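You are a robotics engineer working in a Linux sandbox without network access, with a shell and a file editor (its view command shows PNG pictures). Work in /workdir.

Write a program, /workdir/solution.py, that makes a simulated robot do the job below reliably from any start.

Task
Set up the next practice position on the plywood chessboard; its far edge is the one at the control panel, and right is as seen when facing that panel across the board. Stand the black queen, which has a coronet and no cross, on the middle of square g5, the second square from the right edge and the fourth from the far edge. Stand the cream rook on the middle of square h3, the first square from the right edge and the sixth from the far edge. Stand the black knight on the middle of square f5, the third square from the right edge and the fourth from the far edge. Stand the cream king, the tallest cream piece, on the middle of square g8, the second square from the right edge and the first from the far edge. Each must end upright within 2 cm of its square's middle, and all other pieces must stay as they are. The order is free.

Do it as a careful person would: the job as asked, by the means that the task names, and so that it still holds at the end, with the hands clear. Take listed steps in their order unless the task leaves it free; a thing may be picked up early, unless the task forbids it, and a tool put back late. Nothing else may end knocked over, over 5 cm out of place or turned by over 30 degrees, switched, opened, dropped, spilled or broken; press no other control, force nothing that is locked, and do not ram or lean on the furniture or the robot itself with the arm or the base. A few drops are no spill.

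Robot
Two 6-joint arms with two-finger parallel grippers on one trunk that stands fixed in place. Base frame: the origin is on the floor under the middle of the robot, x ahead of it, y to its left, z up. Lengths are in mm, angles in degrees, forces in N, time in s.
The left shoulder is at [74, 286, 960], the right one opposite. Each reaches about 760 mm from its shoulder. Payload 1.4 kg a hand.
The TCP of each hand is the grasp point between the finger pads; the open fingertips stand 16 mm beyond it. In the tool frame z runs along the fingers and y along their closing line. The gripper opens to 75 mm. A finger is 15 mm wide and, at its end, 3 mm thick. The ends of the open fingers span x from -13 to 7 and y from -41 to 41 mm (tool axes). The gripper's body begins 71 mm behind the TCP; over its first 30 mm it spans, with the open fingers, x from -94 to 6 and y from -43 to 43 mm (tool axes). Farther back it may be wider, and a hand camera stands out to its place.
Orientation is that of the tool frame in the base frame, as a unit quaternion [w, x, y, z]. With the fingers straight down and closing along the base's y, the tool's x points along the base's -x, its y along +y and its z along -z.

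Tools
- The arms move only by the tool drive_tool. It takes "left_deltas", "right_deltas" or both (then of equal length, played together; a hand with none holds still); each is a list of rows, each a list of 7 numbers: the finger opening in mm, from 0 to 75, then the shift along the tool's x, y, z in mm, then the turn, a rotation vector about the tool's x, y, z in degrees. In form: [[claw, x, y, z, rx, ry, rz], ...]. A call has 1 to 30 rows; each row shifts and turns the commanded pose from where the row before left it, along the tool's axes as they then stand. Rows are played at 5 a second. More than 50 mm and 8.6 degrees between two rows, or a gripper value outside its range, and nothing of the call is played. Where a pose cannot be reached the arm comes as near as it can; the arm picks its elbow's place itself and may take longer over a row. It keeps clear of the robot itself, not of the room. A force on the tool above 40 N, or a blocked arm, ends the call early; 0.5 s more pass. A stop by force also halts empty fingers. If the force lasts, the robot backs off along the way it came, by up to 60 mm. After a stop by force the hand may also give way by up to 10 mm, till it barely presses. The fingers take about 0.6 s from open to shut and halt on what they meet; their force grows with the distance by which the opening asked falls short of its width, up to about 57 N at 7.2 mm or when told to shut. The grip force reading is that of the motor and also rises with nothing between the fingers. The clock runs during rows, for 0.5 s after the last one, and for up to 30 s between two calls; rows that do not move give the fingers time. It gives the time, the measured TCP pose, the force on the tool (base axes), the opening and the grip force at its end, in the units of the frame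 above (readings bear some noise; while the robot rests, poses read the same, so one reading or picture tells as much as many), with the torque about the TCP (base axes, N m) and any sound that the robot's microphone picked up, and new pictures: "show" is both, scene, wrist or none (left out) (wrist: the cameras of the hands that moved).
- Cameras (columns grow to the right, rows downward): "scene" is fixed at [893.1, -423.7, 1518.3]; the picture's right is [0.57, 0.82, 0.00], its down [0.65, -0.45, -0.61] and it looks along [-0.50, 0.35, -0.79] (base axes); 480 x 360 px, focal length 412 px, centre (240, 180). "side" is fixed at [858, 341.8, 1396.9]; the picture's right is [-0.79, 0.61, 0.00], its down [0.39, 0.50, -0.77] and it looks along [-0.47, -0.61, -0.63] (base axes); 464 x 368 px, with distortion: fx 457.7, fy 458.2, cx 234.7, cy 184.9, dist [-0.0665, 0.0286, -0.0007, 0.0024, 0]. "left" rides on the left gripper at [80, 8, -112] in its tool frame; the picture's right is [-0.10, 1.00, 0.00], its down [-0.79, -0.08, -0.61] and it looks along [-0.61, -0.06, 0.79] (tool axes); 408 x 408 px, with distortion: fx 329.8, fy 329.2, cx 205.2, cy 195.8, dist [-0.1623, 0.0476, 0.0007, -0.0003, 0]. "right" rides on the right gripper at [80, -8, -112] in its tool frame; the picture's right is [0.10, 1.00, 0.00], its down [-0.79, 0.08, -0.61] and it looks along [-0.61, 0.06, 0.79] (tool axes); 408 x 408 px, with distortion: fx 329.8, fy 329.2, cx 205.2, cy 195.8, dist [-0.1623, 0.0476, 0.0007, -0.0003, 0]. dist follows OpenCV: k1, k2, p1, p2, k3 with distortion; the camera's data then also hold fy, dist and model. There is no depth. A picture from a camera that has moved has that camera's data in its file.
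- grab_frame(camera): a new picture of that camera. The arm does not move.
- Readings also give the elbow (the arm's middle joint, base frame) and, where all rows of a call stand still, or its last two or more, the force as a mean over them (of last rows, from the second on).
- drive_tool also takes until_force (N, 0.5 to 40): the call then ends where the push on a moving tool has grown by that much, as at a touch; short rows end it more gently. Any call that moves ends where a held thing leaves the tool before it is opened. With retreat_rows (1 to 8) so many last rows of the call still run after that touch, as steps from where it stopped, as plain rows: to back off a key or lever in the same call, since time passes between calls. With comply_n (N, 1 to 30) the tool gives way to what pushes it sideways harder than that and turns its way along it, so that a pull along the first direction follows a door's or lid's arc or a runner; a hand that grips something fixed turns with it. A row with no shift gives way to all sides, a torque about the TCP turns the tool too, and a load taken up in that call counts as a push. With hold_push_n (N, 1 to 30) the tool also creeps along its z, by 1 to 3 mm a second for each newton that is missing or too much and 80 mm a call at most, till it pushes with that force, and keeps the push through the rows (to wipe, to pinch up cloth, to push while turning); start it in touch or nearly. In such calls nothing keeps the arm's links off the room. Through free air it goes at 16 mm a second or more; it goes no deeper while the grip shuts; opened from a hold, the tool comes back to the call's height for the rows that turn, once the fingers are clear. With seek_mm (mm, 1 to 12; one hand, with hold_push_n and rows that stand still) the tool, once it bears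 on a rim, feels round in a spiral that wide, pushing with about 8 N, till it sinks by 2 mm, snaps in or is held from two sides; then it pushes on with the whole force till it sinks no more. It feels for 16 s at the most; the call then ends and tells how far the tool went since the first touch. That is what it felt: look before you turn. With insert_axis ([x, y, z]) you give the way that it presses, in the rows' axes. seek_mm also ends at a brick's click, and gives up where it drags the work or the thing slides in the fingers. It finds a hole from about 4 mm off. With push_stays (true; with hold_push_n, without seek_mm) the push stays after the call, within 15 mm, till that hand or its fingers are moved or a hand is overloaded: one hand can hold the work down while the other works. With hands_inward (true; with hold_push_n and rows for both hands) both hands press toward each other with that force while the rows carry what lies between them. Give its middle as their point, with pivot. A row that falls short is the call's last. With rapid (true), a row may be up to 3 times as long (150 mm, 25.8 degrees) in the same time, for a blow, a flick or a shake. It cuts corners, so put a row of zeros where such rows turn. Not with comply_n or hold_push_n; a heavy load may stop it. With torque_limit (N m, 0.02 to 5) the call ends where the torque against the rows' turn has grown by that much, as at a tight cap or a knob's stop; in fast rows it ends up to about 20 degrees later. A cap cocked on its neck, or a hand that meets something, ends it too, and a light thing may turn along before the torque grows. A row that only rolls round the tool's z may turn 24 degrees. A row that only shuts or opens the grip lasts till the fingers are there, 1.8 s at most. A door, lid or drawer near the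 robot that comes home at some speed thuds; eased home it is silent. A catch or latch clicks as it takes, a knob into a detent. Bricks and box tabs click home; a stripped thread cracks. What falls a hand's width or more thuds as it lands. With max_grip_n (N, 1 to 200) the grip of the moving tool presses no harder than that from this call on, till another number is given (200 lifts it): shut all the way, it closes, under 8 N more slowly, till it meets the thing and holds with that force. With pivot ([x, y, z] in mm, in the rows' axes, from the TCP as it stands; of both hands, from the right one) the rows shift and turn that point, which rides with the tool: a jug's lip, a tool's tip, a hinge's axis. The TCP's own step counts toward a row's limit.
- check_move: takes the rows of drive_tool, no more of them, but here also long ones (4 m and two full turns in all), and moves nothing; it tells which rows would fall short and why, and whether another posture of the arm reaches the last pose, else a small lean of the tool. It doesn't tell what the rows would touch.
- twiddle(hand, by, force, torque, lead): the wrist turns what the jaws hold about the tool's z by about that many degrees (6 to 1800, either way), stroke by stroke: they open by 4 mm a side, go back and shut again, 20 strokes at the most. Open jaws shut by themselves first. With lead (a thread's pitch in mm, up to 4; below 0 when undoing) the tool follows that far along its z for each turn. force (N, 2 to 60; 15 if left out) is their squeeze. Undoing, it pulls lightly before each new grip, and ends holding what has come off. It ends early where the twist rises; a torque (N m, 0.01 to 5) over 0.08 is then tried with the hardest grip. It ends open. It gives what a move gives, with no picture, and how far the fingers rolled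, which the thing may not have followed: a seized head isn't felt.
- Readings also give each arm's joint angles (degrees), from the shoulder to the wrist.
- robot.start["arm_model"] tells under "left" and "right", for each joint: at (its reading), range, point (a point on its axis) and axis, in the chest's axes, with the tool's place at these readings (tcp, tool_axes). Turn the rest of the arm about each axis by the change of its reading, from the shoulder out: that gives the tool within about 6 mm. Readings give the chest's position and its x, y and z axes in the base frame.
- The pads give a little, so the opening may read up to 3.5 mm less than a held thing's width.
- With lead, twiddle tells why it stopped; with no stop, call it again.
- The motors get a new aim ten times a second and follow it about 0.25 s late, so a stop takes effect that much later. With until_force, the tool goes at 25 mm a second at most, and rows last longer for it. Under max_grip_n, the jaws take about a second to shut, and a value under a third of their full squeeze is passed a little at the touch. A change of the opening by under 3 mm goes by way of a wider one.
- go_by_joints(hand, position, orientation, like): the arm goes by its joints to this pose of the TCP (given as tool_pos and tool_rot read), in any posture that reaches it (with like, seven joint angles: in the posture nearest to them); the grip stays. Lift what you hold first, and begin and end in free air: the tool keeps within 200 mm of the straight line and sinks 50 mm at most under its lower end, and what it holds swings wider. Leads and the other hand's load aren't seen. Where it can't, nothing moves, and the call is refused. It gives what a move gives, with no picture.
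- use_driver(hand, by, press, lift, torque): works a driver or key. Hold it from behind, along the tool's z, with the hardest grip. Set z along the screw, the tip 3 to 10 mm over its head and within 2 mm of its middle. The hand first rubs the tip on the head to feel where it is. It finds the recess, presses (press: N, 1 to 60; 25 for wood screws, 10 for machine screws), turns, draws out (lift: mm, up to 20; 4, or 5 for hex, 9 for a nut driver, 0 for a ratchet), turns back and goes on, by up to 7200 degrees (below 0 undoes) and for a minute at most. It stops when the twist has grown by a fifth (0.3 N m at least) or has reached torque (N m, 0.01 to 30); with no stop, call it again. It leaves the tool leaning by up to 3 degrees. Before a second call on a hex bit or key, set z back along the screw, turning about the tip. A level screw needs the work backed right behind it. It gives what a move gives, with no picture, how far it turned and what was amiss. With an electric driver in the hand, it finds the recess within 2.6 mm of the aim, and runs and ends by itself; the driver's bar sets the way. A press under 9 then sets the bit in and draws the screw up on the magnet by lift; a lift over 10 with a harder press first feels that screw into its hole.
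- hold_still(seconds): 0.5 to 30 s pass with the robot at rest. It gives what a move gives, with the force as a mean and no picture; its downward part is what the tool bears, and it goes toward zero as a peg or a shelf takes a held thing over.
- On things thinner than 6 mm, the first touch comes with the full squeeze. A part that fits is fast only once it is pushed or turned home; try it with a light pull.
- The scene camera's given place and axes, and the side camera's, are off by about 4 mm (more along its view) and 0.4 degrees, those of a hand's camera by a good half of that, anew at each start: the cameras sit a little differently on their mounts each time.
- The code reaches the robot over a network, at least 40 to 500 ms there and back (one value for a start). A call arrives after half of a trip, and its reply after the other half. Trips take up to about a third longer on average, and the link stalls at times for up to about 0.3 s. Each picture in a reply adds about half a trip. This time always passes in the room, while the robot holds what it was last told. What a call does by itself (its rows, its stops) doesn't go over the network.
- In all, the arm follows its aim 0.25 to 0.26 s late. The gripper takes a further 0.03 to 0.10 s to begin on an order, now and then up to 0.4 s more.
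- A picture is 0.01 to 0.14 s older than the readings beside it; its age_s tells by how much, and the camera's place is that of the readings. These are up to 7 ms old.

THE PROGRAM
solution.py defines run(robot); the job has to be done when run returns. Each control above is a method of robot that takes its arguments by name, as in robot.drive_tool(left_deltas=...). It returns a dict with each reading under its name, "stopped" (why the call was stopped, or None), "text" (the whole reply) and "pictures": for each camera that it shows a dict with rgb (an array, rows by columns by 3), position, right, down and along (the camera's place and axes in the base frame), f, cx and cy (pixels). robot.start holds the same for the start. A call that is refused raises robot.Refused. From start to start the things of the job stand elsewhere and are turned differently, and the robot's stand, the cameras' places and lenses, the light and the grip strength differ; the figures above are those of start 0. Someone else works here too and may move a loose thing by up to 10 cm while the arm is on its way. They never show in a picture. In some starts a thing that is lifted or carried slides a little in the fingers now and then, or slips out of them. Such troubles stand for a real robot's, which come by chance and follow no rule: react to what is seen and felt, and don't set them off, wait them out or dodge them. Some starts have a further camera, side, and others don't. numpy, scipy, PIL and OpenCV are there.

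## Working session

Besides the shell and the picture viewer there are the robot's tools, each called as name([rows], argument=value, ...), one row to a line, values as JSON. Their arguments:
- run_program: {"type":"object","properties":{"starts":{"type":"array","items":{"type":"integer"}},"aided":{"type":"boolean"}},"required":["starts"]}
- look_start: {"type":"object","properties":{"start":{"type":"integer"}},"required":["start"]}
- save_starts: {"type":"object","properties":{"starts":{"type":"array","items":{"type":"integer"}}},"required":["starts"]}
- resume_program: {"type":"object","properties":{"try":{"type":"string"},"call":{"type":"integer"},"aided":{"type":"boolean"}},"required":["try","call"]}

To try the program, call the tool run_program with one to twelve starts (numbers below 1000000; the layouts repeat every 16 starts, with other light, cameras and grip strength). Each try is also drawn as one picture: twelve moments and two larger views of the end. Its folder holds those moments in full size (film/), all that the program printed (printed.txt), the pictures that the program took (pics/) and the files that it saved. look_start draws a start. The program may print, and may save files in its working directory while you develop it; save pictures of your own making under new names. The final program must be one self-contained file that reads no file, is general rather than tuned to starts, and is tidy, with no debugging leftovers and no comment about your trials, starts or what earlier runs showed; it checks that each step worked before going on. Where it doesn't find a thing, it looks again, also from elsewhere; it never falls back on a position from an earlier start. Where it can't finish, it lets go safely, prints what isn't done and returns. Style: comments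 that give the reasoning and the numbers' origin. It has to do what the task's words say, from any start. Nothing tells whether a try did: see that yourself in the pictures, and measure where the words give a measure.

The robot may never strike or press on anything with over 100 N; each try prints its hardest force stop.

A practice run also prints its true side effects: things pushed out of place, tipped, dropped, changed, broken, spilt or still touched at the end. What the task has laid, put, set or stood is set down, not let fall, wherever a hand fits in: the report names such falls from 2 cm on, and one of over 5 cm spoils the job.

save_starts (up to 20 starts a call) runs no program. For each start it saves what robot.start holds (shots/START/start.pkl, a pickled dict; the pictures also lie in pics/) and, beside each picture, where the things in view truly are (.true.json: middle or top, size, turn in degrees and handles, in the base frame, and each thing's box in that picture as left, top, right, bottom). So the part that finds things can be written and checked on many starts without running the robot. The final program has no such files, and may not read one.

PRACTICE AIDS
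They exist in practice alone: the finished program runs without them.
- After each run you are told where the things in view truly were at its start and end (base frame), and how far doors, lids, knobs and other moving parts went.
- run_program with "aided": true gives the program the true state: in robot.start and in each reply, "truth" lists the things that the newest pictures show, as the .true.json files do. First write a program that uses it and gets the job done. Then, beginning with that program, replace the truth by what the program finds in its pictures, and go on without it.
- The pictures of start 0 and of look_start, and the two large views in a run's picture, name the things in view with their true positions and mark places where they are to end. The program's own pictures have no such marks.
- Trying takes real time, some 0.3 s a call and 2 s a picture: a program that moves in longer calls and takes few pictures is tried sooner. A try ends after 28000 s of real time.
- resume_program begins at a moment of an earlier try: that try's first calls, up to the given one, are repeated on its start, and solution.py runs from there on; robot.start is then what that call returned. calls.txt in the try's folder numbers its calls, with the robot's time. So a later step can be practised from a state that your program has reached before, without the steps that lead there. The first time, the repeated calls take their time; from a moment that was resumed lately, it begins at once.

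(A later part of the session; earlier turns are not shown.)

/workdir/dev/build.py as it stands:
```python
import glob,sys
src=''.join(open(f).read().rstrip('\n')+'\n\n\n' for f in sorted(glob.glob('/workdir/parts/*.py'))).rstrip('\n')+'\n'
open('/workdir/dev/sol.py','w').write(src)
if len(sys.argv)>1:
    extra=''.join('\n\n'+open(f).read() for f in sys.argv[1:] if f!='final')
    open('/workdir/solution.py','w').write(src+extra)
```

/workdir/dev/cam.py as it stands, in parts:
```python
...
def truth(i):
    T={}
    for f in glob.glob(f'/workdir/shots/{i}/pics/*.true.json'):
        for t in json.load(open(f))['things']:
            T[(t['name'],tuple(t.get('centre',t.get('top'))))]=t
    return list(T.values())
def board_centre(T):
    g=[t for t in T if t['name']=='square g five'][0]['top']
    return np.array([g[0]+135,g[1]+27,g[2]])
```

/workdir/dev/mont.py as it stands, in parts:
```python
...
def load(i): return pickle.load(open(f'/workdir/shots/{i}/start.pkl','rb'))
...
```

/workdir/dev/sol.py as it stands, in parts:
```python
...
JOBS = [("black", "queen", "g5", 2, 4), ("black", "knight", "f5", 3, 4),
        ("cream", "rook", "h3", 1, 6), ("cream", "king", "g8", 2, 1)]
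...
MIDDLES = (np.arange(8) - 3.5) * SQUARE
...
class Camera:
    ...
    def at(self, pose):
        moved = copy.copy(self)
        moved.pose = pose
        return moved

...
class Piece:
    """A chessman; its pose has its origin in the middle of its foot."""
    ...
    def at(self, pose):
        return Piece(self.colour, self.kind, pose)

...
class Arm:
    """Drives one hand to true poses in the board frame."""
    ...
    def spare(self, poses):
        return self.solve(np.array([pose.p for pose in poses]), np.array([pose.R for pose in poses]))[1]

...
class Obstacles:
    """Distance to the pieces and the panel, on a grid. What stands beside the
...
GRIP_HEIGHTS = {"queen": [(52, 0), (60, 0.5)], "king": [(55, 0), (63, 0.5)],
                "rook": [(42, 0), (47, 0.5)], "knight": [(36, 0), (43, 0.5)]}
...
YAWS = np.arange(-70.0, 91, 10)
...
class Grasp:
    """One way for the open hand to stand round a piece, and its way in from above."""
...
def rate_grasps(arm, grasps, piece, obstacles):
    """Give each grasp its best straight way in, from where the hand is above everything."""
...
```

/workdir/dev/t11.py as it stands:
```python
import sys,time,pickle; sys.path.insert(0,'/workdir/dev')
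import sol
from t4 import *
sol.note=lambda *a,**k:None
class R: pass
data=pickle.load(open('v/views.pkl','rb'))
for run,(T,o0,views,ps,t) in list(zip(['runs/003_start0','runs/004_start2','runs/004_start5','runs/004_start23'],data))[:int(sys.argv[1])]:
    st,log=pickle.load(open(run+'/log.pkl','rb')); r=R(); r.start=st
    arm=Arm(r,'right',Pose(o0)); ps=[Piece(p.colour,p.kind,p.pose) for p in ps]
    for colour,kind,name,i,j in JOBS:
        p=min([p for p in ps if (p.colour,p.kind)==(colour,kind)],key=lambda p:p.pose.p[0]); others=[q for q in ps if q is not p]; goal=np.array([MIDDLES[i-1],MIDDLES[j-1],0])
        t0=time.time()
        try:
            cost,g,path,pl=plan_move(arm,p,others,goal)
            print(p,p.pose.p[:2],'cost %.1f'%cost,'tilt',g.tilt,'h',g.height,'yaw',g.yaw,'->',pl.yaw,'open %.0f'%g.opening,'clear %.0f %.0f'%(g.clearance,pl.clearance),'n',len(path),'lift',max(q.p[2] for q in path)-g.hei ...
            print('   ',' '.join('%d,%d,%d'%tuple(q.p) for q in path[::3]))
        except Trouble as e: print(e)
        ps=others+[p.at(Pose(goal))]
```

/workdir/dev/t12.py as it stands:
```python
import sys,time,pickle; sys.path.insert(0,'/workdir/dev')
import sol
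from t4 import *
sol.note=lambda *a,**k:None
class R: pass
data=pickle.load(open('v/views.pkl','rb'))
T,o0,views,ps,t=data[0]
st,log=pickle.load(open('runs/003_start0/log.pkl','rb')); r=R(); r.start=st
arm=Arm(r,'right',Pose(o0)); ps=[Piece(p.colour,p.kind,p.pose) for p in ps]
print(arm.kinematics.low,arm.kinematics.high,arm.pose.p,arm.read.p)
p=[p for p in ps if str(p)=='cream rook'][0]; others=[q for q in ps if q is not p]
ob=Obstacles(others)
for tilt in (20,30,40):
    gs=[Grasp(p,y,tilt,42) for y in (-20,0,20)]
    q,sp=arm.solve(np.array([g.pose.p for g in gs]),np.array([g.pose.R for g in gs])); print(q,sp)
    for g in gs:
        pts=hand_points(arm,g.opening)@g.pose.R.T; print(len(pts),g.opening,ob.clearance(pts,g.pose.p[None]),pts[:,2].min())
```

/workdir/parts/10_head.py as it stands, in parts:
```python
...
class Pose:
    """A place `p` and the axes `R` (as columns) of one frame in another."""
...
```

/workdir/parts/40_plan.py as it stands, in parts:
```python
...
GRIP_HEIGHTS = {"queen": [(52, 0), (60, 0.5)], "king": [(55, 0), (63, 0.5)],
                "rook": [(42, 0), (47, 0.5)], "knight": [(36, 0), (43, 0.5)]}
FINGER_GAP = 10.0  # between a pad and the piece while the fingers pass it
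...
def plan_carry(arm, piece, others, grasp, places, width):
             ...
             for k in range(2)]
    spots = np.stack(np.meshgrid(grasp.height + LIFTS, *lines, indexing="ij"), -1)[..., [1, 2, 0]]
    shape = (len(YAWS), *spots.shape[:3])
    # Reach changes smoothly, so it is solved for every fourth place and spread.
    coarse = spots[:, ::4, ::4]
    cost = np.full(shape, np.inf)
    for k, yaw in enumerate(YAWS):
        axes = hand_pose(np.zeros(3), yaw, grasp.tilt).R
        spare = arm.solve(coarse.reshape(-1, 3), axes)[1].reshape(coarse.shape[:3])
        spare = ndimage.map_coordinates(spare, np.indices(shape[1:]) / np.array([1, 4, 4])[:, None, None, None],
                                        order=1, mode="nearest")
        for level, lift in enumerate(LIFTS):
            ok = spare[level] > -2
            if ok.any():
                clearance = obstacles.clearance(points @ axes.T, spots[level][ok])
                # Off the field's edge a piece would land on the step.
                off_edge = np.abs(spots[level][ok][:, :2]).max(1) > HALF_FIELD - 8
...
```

```bash
cd /workdir; export OMP_NUM_THREADS=1; cat >> dev/t12.py <<'E'
print()
for colour,kind,name,i,j in JOBS:
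    p=min([p for p in ps if (p.colour,p.kind)==(colour,kind)],key=lambda p:p.pose.p[0]); others=[q for q in ps if q is not p]; goal=np.array([MIDDLES[i-1],MIDDLES[j-1],0])
    ob=Obstacles(others); h=GRIP_HEIGHTS[kind][0][0]; print(p,p.pose.p)
    for tilt in range(15,70,3):
        out=[]
        for pp in (p,p.at(Pose(goal))):
            gs=[Grasp(pp,y,tilt,h) for y in YAWS]; sp=arm.spare([g.pose for g in gs]); rate_grasps(arm,gs,pp,ob)
            out.append(' '.join(('%2d'%g.clearance if g.hover else ' x') if s>0 else ' .' for g,s in zip(gs,sp)))
        print(tilt,' | '.join(out))
    ps=others+[p.at(Pose(goal))]
E
python3 dev/t12.py | tail -81
```

```text
black queen [-51.1 -45.1   0. ]
15  .  .  .  .  .  .  .  .  .  .  .  .  .  .  .  .  . |  .  .  .  .  .  .  .  .  .  .  .  .  .  .  .  .  .
18  .  .  .  .  .  .  .  .  .  .  .  .  .  .  .  .  . |  .  .  .  .  .  .  .  .  .  .  .  .  .  .  .  .  .
21  .  .  .  .  .  .  .  .  .  .  .  .  .  .  .  .  . |  .  .  .  .  .  .  .  .  .  .  .  .  .  .  .  .  .
24  .  .  .  .  .  .  .  .  .  .  .  .  .  .  .  .  . |  .  .  .  .  .  .  .  .  .  .  .  .  .  .  .  .  .
27  .  .  .  .  .  .  .  .  .  .  .  .  .  .  .  .  . |  .  .  .  .  .  .  .  . 17 15 16  .  .  .  .  .  .
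30  .  .  .  .  .  .  .  .  .  .  .  .  .  .  .  .  . |  .  .  .  .  .  . 17 17 17 15 16 16 18  .  .  .  .
33  .  .  .  .  .  .  .  .  .  .  .  .  .  .  .  .  . |  .  .  .  .  . 13 10  9 10 15 15 16 18 21  .  .  .
36  .  .  .  .  .  .  .  .  .  .  .  .  .  .  .  .  . |  .  .  .  . 13  6  x  x  x 10 16 17 19 22  .  .  .
39  .  .  .  .  .  .  .  .  .  .  .  .  .  .  .  .  . |  .  .  .  . 10  x  x  x  x  7 14 15 19 21 25  .  .
42  .  .  .  .  .  .  .  .  .  .  .  .  .  .  .  .  . |  .  .  .  x 10  x  x  x  x  7 14 15 18 21 25  .  .
45  .  .  .  .  .  .  .  . 30 30  .  .  .  .  .  .  . |  .  .  .  6  7  x  x  x  x  5 15 16 19 22 17  .  .
48  .  .  .  .  .  . 30 30 30 30 25  .  .  .  .  .  . |  .  .  . 12  7  x  x  x  x  5 15 16 17 22 12  .  .
51  .  .  .  .  .  . 30 30 30 30 21 10  .  .  .  .  . |  .  .  . 18  7  x  x  x  x  5 15 16 17 22  9  x  .
54  .  .  .  .  . 30 30 30 30 30 18  6  5  .  .  .  . |  .  .  . 17  7  x  x  x  x  5 15 17 19 22  9  x  .
57  .  .  .  .  . 28 28 28 28 28 18  5  4  .  .  .  . |  .  .  . 16  7  x  x  x  x  5 15 17 19 22  9  x  .
60  .  .  .  . 20 20 20 20 20 20 17  x  4  .  .  .  . |  .  .  . 15  7  x  x  x  x  5 15 17 19 20  9  x  .
63  .  .  .  . 12 12 12 12 12 12 12  x  3 12  .  .  . |  .  .  x 12  7  x  x  x  x  5 12 12 12 12  9  7  .
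66  .  .  .  .  4  4  4  4  4  4  4  x  x  4  .  .  . |  .  .  x  4  4  x  x  x  x  4  4  4  4  4  4  4  .
69  .  .  .  .  x  x  x  x  x  x  x  x  x  x  .  .  . |  .  .  x  x  x  x  x  x  x  x  x  x  x  x  x  x  .
black knight [-110.4   78.     0. ]
15  .  .  .  .  .  .  .  .  .  .  .  .  .  .  .  .  . |  .  .  .  .  .  .  .  .  .  .  .  .  .  .  .  .  .
18  .  .  .  .  .  .  .  .  .  .  .  .  .  .  .  .  . |  .  .  .  .  .  .  .  .  .  .  .  .  .  .  .  .  .
21  .  .  .  .  .  .  .  .  .  .  .  .  .  .  .  .  . |  .  .  .  .  .  .  .  .  .  .  .  .  .  .  .  .  .
24  .  .  .  .  .  .  .  .  .  .  .  .  .  .  .  .  . |  .  .  .  .  .  .  .  .  .  .  .  .  .  .  .  .  .
27  .  .  .  .  .  .  .  .  .  .  .  .  .  .  .  .  . |  .  .  .  .  .  .  .  .  .  .  .  .  .  .  .  .  .
30  .  .  .  .  .  .  .  .  .  .  .  .  .  .  .  .  . |  .  .  .  .  .  .  .  .  .  .  .  .  .  .  .  .  .
33  .  .  .  .  .  .  .  .  .  .  .  .  .  .  .  .  . |  .  .  .  .  .  .  .  .  .  .  .  .  .  .  .  .  .
36  .  .  .  .  .  .  .  .  .  .  .  .  .  .  .  .  . |  .  .  .  .  .  .  .  .  .  .  .  .  .  .  .  .  .
39  .  .  .  .  .  .  .  .  .  .  .  .  .  .  .  .  . |  .  .  .  .  .  .  .  9  8  5  x  .  .  .  .  .  .
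42  .  .  .  .  .  .  .  . 13 15 15 15  .  .  .  .  . |  .  .  .  .  .  .  4  6  4  3  x  x  .  .  .  .  .
45  .  .  .  .  .  .  .  7 10 13 15 15 12  .  .  .  . |  .  .  .  .  .  x  3  3  3  x  x  x  x  .  .  .  .
48  .  .  .  .  .  .  5  5 11 12 16 16 13 10  .  .  . |  .  .  .  .  .  x  x  x  x  x  x  x  x  .  .  .  .
51  .  .  .  .  .  .  x 12 10 11 14 16 13 10  .  .  . |  .  .  .  .  x  x  x  x  x  x  x  x  x  x  .  .  .
54  .  .  .  .  .  . 16 12  8  8 12 15 12  8  5  .  . |  .  .  .  .  x  x  x  x  x  x  x  x  x  x  .  .  .
57  .  .  .  .  .  x 12 11  7  7 11 12 10  5  x  .  . |  .  .  .  .  x  x  x  x  x  x  x  x  x  x  .  .  .
60  .  .  .  .  .  x  4  4  4  4  4  4  4  4  x  .  . |  .  .  .  .  x  x  x  x  x  x  x  x  x  x  .  .  .
63  .  .  .  .  .  x  x  x  x  x  x  x  x  x  x  .  . |  .  .  .  x  x  x  x  x  x  x  x  x  x  x  x  .  .
66  .  .  .  .  .  x  x  x  x  x  x  x  x  x  x  x  . |  .  .  .  x  x  x  x  x  x  x  x  x  x  x  x  .  .
69  .  .  .  .  x  x  x  x  x  x  x  x  x  x  x  x  . |  .  .  .  x  x  x  x  x  x  x  x  x  x  x  x  .  .
cream rook [-164.4 -201.1    0. ]
15  .  . 20 20 20 20 20 20 20 20 20 19  4  .  .  .  . |  .  .  .  .  .  .  .  .  .  .  .  .  .  .  .  .  .
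18  . 20 20 20 20 20 20 20 20 20 20 20  x  x  .  .  . |  .  .  .  .  .  .  .  .  .  .  .  .  .  .  .  .  .
21  x 20 20 20 20 20 20 20 20 20 20 19 19  x  x  .  . |  .  .  .  .  .  .  .  .  .  .  .  .  .  .  .  .  .
24  x 20 20 20 17 15 14 14 14 15 17 14 14 10  x  .  . |  .  .  .  .  .  .  .  .  .  .  .  .  .  .  .  .  .
27  x 20 20 15 10  7  7  7  7  8 12  7  7  7  x  .  . |  .  .  .  .  .  .  .  7  7  7  7  7 15 20  .  .  .
30  x 20 17  7  x  x  x  x  x  x  5  x  x  x  x  .  . |  .  .  .  .  .  .  x  x  x  x  x  x 10 20 20  .  .
33  x 20 12  x  x  x  x  x  x  x  x  x  x  x  x  x  . |  .  .  .  .  .  x  x  x  x  x  x  x  x 20 20 20  .
36  x 20 12  x  x  x  x  x  x  x  x  x  x  x  x  x  . |  .  .  .  .  .  x  x  x  x  x  x  x  x 20 20 20  .
39 21 21 10  x  x  x  x  x  x  x  x  x  x  x  x  x  . |  .  .  .  .  .  x  x  x  x  x  x  x  x 21 21 21  .
42 21 21 10  x  x  x  x  x  x  x  x  x  x  x  x  x  . |  .  .  .  .  x  x  x  x  x  x  x  x  x 21 21 21  x
45 21 21  7  x  x  x  x  x  x  x  x  x  x  x  x  x  . |  .  .  .  .  x  x  x  x  x  x  x  x  x 20 21 21  x
48 22 22  7  x  x  x  x  x  x  x  x  x  x  x  x  x  . |  .  .  .  .  x  x  x  x  x  x  x  x  x 20 22 22 22
51 22 22  7  x  x  x  x  x  x  x  x  x  x  x  x  x  . |  .  .  .  .  x  x  x  x  x  x  x  x  x 20 22 22 22
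54 21 22  7  x  x  x  x  x  x  x  x  x  x  x  x  x  . |  .  .  .  .  x  x  x  x  x  x  x  x  x 20 22 22 22
57 18 18 10  x  x  x  x  x  x  x  x  x  x  x  x  .  . |  .  .  .  .  x  x  x  x  x  x  x  x  x 17 18 18 18
60 10 10 10  x  x  x  x  x  x  x  x  x  x  x  x  .  . |  .  .  .  .  x  x  x  x  x  x  x  x  x 10 10 10 10
63  x  x  x  x  x  x  x  x  x  x  x  x  x  x  x  .  . |  .  .  .  x  x  x  x  x  x  x  x  x  x  x  x  x  x
66  x  x  x  x  x  x  x  x  x  x  x  x  x  x  x  .  . |  .  .  .  x  x  x  x  x  x  x  x  x  x  x  x  x  x
69  x  x  x  x  x  x  x  x  x  x  x  x  x  x  x  .  . |  .  .  .  x  x  x  x  x  x  x  x  x  x  x  x  x  x
cream king [ -29.9 -186.8    0. ]
15  .  .  .  .  .  .  .  .  .  .  .  .  .  .  .  .  . |  .  .  .  .  .  .  .  .  .  .  .  .  .  .  .  .  .
18  .  .  .  .  .  .  .  .  .  .  .  .  .  .  .  .  . |  .  .  .  .  .  .  .  .  .  .  .  .  .  .  .  .  .
21  .  .  .  .  .  .  .  .  .  .  .  .  .  .  .  .  . |  .  .  .  .  .  . 19 19 19  .  .  .  .  .  .  .  .
24  .  .  .  .  .  .  .  .  .  .  .  .  .  .  .  .  . |  .  .  . 22 22 20 20 19 18 18 17 18  .  .  .  .  .
27  .  .  .  .  .  .  .  .  .  .  .  .  .  .  .  .  . |  .  . 20 21 22 20 20 19 18 18 16 19  9  .  .  .  .
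30  .  .  .  .  .  .  .  .  .  .  .  .  .  .  .  .  . |  .  . 20 21 22 20 20 19 18 18 16 15 12  .  .  .  .
33  .  .  .  .  .  .  .  .  .  .  .  .  .  .  .  .  . |  .  x 20 21 20 16 14 14 15 17 16  7  7  x  .  .  .
36  .  .  .  .  .  .  .  .  .  .  .  .  .  .  .  .  . |  .  x 19 21 14  8  5  4  5 10 10  x  x  x  .  .  .
39  .  .  .  .  .  .  .  .  .  .  .  .  .  .  .  .  . |  . 17 17 21 10  x  x  x  x  7  5  x  x  x  .  .  .
42  .  .  .  .  .  .  .  .  .  .  .  .  .  .  .  .  . |  . 17 17 20 10  x  x  x  x  7  5  x  x  x  .  .  .
45  .  .  .  .  .  .  .  .  .  .  .  .  .  .  .  .  . |  . 17 17 20  7  x  x  x  x  5  5  x  x  x  x  .  .
48  .  .  .  .  . 14 18 23 23 17  .  .  .  .  .  .  . |  . 17 17 20  7  x  x  x  x  5  5  x  x  x  x  .  .
51  .  .  .  .  . 13 15 21 21 15  x  .  .  .  .  .  . |  x 17 17 18  7  x  x  x  x  5  5  x  x  x  x  .  .
54  .  .  .  .  7  9 13 19 18 13  x  .  .  .  .  .  . |  x 17 17 18  7  x  x  x  x  5  5  x  x  x  x  .  .
57  .  .  .  .  5  7 10 16 17 11  7  x  .  .  .  .  . |  x 17 17 18  7  x  x  x  x  5  5  x  x  x  x  .  .
60  .  .  .  x  3  4  9 15 15  8  4  x  .  .  .  .  . |  x 18 18 18  7  x  x  x  x  5  5  x  x  x  x  .  .
63  .  .  .  x  x  3  8 12 13  8  3  x  .  .  .  .  . |  x 15 15 15  7  x  x  x  x  5  5  x  x  x  x  .  .
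66  .  .  .  x  x  x  6  7  7  7  x  x  x  .  .  .  . |  x  7  7  7  7  x  x  x  x  5  5  x  x  x  x  .  .
69  .  .  x  x  x  x  x  x  x  x  x  x  x  .  .  .  . |  x  x  x  x  x  x  x  x  x  x  x  x  x  x  x  .  .
```

```bash
cd /workdir; export OMP_NUM_THREADS=1; sed -i 's/spare = arm.solve(coarse.reshape(-1, 3), axes)\[1\]/spare = arm.solve(coarse.reshape(-1, 3), axes[None])[1]/; s/"knight": \[(36, 0), (43, 0.5)\]/"knight": [(40, 0), (46, 0.5)]/' parts/40_plan.py; python3 dev/build.py; python3 dev/t11.py 4
```

```text
black queen [-51.1 -45.1] cost 6.2 tilt 51 h 52 yaw 0.0 -> -40.0 open 41 clear 30 19 n 16 lift 15.0 t 8.0
    -51,-45,67 -73,-45,67 -88,-39,67 -101,-37,67 -116,-37,67 -135,-27,67
black knight [-110.4   78. ] cost 14.2 tilt 45 h 46 yaw 20.0 -> 0.0 open 53 clear 20 11 n 51 lift 15.0 t 5.9
    -110,79,61 -120,79,61 -127,79,61 -148,71,61 -170,49,61 -185,26,61 -185,4,61 -185,-18,61 -185,-40,61 -170,-63,61 -148,-78,61 -125,-78,61 -110,-78,61 -95,-76,61 -80,-63,61 -80,-61,61 -80,-40,61
cream rook [-164.4 -201.1] cost 6.3 tilt 27 h 42 yaw -50.0 -> 30.0 open 39 clear 21 7 n 47 lift 15.0 t 7.1
    -164,-201,57 -171,-178,57 -179,-156,57 -179,-133,57 -179,-111,57 -179,-88,57 -179,-66,57 -186,-43,57 -186,-28,57 -186,-11,57 -186,3,57 -186,22,57 -186,38,57 -186,53,57 -186,63,57 -187,77,57
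cream king [ -29.9 -186.8] cost 8.2 tilt 48 h 55 yaw 20.0 -> -40.0 open 42 clear 18 20 n 26 lift 15.0 t 4.4
    -29,-186,70 -29,-192,70 -31,-203,70 -44,-224,70 -67,-239,70 -89,-239,70 -104,-231,70 -121,-209,70 -129,-194,70
black queen [-29.6 -22. ] cost 6.6 tilt 51 h 52 yaw 0.0 -> -40.0 open 41 clear 30 19 n 19 lift 15.0 t 3.8
    -29,-22,67 -50,-22,67 -65,-29,67 -82,-29,67 -102,-29,67 -112,-29,67 -135,-27,67
no free way to move the black knight
cream rook [-189.8 -180.1] cost 5.8 tilt 24 h 42 yaw -70.0 -> 50.0 open 39 clear 21 21 n 48 lift 15.0 t 12.5
    -189,-180,57 -189,-157,57 -189,-135,57 -189,-112,57 -189,-90,57 -189,-67,57 -189,-52,57 -189,-52,57 -189,-45,57 -189,-22,57 -189,-1,57 -189,0,57 -189,1,57 -189,22,57 -189,44,57 -189,67,57
cream king [ -30.1 -167.9] cost 8.1 tilt 48 h 55 yaw 0.0 -> -40.0 open 42 clear 18 20 n 25 lift 15.0 t 5.9
    -30,-167,70 -30,-175,70 -30,-197,70 -45,-220,70 -58,-233,70 -75,-235,70 -97,-233,70 -120,-212,70 -135,-189,70
black queen [-17.6 -58.7] cost 7.2 tilt 57 h 52 yaw 10.0 -> 40.0 open 41 clear 29 17 n 20 lift 15.0 t 7.4
    -17,-58,67 -40,-58,67 -56,-58,67 -77,-58,67 -100,-58,67 -113,-53,67 -129,-35,67
no free way to move the black knight
cream rook [-182.4 -199.7] cost 6.4 tilt 27 h 42 yaw -70.0 -> 40.0 open 39 clear 21 7 n 49 lift 15.0 t 11.2
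    -182,-199,57 -182,-177,57 -182,-162,57 -182,-139,57 -182,-117,57 -182,-94,57 -182,-74,57 -182,-57,57 -182,-49,57 -182,-47,57 -182,-27,57 -182,-6,57 -182,-4,57 -182,10,57 -182,32,57 -182,55,57 -189,81,57
cream king [ -29.8 -159.6] cost 8.2 tilt 48 h 55 yaw 10.0 -> -40.0 open 42 clear 20 20 n 27 lift 15.0 t 6.2
    -29,-159,70 -29,-168,70 -29,-189,70 -31,-206,70 -50,-225,70 -67,-234,70 -89,-234,70 -112,-219,70 -129,-202,70
black queen [-41.4 -58. ] cost 6.4 tilt 51 h 52 yaw -10.0 -> -40.0 open 41 clear 30 19 n 16 lift 15.0 t 10.8
    -41,-57,67 -63,-57,67 -78,-52,67 -99,-50,67 -110,-48,67 -135,-27,67
black knight [-140.9   67.6] cost 9.0 tilt 42 h 46 yaw 70.0 -> 10.0 open 40 clear 21 14 n 40 lift 15.0 t 13.8
    -140,67,61 -163,52,61 -183,30,61 -185,7,61 -185,-14,61 -185,-37,61 -170,-59,61 -153,-74,61 -133,-74,61 -116,-74,61 -101,-73,61 -82,-54,61 -80,-50,61 -81,-27,61
cream rook [-183.1 -174.8] cost 5.2 tilt 21 h 42 yaw -60.0 -> 20.0 open 39 clear 21 20 n 43 lift 15.0 t 7.2
    -183,-174,57 -188,-152,57 -190,-129,57 -190,-107,57 -190,-84,57 -190,-62,57 -190,-54,57 -190,-52,57 -190,-32,57 -190,-9,57 -190,12,57 -190,35,57 -190,52,57 -190,65,57 -189,81,57
cream king [ -28.9 -192.6] cost 8.4 tilt 48 h 55 yaw 10.0 -> -40.0 open 42 clear 20 20 n 22 lift 15.0 t 5.5
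    -28,-192,70 -28,-200,70 -43,-215,70 -66,-235,70 -88,-237,70 -103,-230,70 -124,-209,70 -135,-189,70
```

```bash
cd /workdir; export OMP_NUM_THREADS=1; cat > dev/t12.py <<'E'
import sys,time,pickle; sys.path.insert(0,'/workdir/dev')
import sol
from t4 import *
sol.note=lambda *a,**k:None
class R: pass
data=pickle.load(open('v/views.pkl','rb'))
for n,run in ((1,'runs/004_start2'),(2,'runs/004_start5')):
  T,o0,views,ps,t=data[n]
  st,log=pickle.load(open(run+'/log.pkl','rb')); r=R(); r.start=st
  arm=Arm(r,'right',Pose(o0)); ps=[Piece(p.colour,p.kind,p.pose) for p in ps]; print(o0)
  for colour,kind,name,i,j in JOBS[:2]:
    p=min([p for p in ps if (p.colour,p.kind)==(colour,kind)],key=lambda p:p.pose.p[0]); others=[q for q in ps if q is not p]; goal=np.array([MIDDLES[i-1],MIDDLES[j-1],0])
    ob=Obstacles(others); h=GRIP_HEIGHTS[kind][1][0]; print(p,p.pose.p)
    for tilt in range(39,66,3) if kind=='knight' else []:
        out=[]
        for pp in (p,p.at(Pose(goal))):
            gs=[Grasp(pp,y,tilt,h) for y in YAWS]; sp=arm.spare([g.pose for g in gs]); rate_grasps(arm,gs,pp,ob)
            out.append(' '.join(('%2d'%g.clearance if g.hover else ' x') if s>0 else ' .' for g,s in zip(gs,sp)))
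        print(tilt,' | '.join(out))
    ps=others+[p.at(Pose(goal))]
E
python3 dev/t12.py
```

```text
[ 750. -150.  791.]
black queen [-29.6 -22.    0. ]
black knight [-125.3  107.     0. ]
39  .  .  .  .  .  .  .  5  5 10 22 24 25  .  .  .  . |  .  .  .  .  .  . 14 16 14  9  6  3  .  .  .  .  .
42  .  .  .  .  .  .  x  x  7 15 24 24 25 21  .  .  . |  .  .  .  .  .  9 11 13 12  9  5  x  .  .  .  .  .
45  .  .  .  .  .  .  x  5  7 15 24 22 24 21  .  .  . |  .  .  .  .  x  6 10 10  9  6  3  x  x  .  .  .  .
48  .  .  .  .  .  x  5  5  7 12 22 22 24 21 10  .  . |  .  .  .  .  x  4  7  7  7  4  x  x  x  .  .  .  .
51  .  .  .  .  .  x  5  5  7 12 20 21 23 22 10  .  . |  .  .  .  .  x  x  4  4  4  x  x  x  x  x  .  .  .
54  .  .  .  .  . 10  5  5  5 12 19 21 23 22 10  .  . |  .  .  .  x  x  x  x  x  x  x  x  x  x  x  .  .  .
57  .  .  .  .  x  7  5  5  5 12 18 19 22 22 10  x  . |  .  .  .  x  x  x  x  x  x  x  x  x  x  x  .  .  .
60  .  .  .  .  x  7  5  5  5 12 13 13 13 13 10  x  . |  .  .  .  x  x  x  x  x  x  x  x  x  x  x  .  .  .
63  .  .  .  .  x  5  5  5  5  5  5  5  5  5  5  x  . |  .  .  .  x  x  x  x  x  x  x  x  x  x  x  x  .  .
[ 750. -100.  791.]
black queen [-17.6 -58.7   0. ]
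black knight [-132.8   96.2    0. ]
39  .  .  .  .  .  .  .  .  .  5 15 25  .  .  .  .  . |  .  .  .  .  .  .  .  . 14  9  .  .  .  .  .  .  .
42  .  .  .  .  .  .  .  x  x  x 12 25 25  .  .  .  . |  .  .  .  .  .  . 11 13 12  9  5  x  .  .  .  .  .
45  .  .  .  .  .  .  .  x  x  7 17 25 25 25  .  .  . |  .  .  .  .  .  6 10 10  9  6  3  x  x  .  .  .  .
48  .  .  .  .  .  .  x  x  x  7 17 26 26 26 19  .  . |  .  .  .  .  .  4  7  7  7  4  x  x  x  .  .  .  .
51  .  .  .  .  .  .  x  x  x  5 17 25 26 26 18  .  . |  .  .  .  .  .  x  4  4  4  x  x  x  x  x  .  .  .
54  .  .  .  .  .  x  x  x  x  5 17 24 26 26 18  .  . |  .  .  .  .  x  x  x  x  x  x  x  x  x  x  .  .  .
57  .  .  .  .  .  x  x  x  x  5 15 22 22 22 18  x  . |  .  .  .  .  x  x  x  x  x  x  x  x  x  x  .  .  .
60  .  .  .  .  .  x  x  x  x  5 14 14 14 14 14  x  . |  .  .  .  .  x  x  x  x  x  x  x  x  x  x  .  .  .
63  .  .  .  .  .  x  x  x  x  5  6  6  6  6  6  x  . |  .  .  .  .  x  x  x  x  x  x  x  x  x  x  x  .  .
```

```bash
cd /workdir; export OMP_NUM_THREADS=1; python3 - <<'E'
import pickle,numpy as np,sys
sys.path.insert(0,'dev'); import cam
for i in range(20):
    s=pickle.load(open(f'shots/{i}/start.pkl','rb')); T=cam.truth(i); o=cam.board_centre(T)
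    g=lambda n:[ (np.array(t['centre'][:2])-o[:2]).round().astype(int).tolist()+([int(t['yaw'])] if 'knight' in n else []) for t in T if t['name']==n][:1]
    print(i,np.round(s['left_tool_pos']),np.round(s['right_tool_pos']),o[1],g('black queen'),g('black knight'),g('white rook'),g('white king'),g('open soda can'))
E
```

```text
0 [ 270.   43. 1006.] [ 297. -258. 1006.] -100.0 [[-51, -45]] [[-112, 78, 132]] [[-165, -201]] [[-30, -187]] [[-328, -190]]
1 [ 269.   48. 1007.] [ 346. -231. 1006.] -100.0 [[-24, -9]] [[-126, 95, -177]] [[-200, -158]] [[-29, -193]] [[-328, -190]]
2 [ 273.   24. 1007.] [ 301. -254. 1034.] -150.0 [[-30, -22]] [[-127, 107, 134]] [[-190, -180]] [[-30, -168]] [[-328, -190]]
3 [ 271.   19. 1008.] [ 322. -229. 1006.] -100.0 [[-50, -58]] [[-112, 85, 58]] [[-162, -195]] [[-29, -193]] [[-328, -190]]
4 [ 306.  302. 1005.] [ 313. -236. 1006.] -150.0 [[-55, -57]] [[-128, 115, 73]] [[-181, -201]] [[-29, -193]] [[-328, -190]]
5 [ 271.   23. 1008.] [ 296. -259. 1006.] -100.0 [[-18, -59]] [[-133, 94, -101]] [[-183, -200]] [[-30, -160]] [[-328, -190]]
6 [ 271.   14. 1006.] [ 328. -314. 1031.] -150.0 [[-21, -11]] [[-130, 73, -104]] [[-172, -199]] [[-29, -193]] [[-328, -190]]
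7 [ 273.   22. 1007.] [ 316. -235. 1006.] -150.0 [[-42, -58]] [[-141, 66, -83]] [[-183, -175]] [[-29, -193]] [[-328, -190]]
8 [ 269.   49. 1007.] [ 323. -227. 1006.] -150.0 [[-22, -10]] [[-126, 111, -93]] [[-187, -177]] [[-24, -188]] [[-328, -190]]
9 [ 271.   37. 1007.] [ 302. -253. 1006.] -100.0 [[-26, -19]] [[-136, 97, -2]] [[-159, -202]] [[-29, -193]] [[-328, -190]]
10 [ 270.   32. 1008.] [ 311. -242. 1006.] -150.0 [[-19, -6]] [[-118, 76, 104]] [[-172, -188]] [[-29, -193]] [[-328, -190]]
11 [ 271.   38. 1007.] [ 303. -252. 1006.] -150.0 [[-22, -26]] [[-127, 85, -179]] [[-163, -202]] [[-29, -193]] [[-328, -190]]
12 [ 269.   35. 1008.] [ 299. -256. 1006.] -150.0 [[-37, -15]] [[-133, 98, 125]] [[-189, -184]] [[-29, -193]] [[-328, -190]]
13 [ 307.  300. 1005.] [ 312. -240. 1006.] -150.0 [[-34, -58]] [[-135, 72, 36]] [[-186, -157]] [[-29, -193]] [[-328, -190]]
14 [ 272.    8. 1008.] [ 282. -275. 1034.] -150.0 [[-39, -26]] [[-122, 98, 174]] [[-181, -158]] [[-29, -193]] [[-328, -190]]
15 [ 272.   17. 1007.] [ 301. -290. 1006.] -150.0 [[-25, -29]] [[-116, 77, -166]] [[-168, -201]] [[-28, -171]] [[-328, -190]]
16 [ 272.   33. 1007.] [ 318. -231. 1006.] -100.0 [[-51, -45]] [[-112, 78, 132]] [[-165, -201]] [[-30, -187]] [[-328, -190]]
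17 [ 266.   65. 1006.] [ 302. -252. 1006.] -100.0 [[-24, -9]] [[-126, 95, -177]] [[-200, -158]] [[-29, -193]] [[-328, -190]]
18 [ 272.    8. 1007.] [ 317. -233. 1006.] -150.0 [[-30, -22]] [[-127, 107, 134]] [[-190, -180]] [[-30, -168]] [[-328, -190]]
19 [ 269.   32. 1008.] [ 289. -269. 1006.] -100.0 [[-50, -58]] [[-112, 85, 58]] [[-162, -195]] [[-29, -193]] [[-328, -190]]
```

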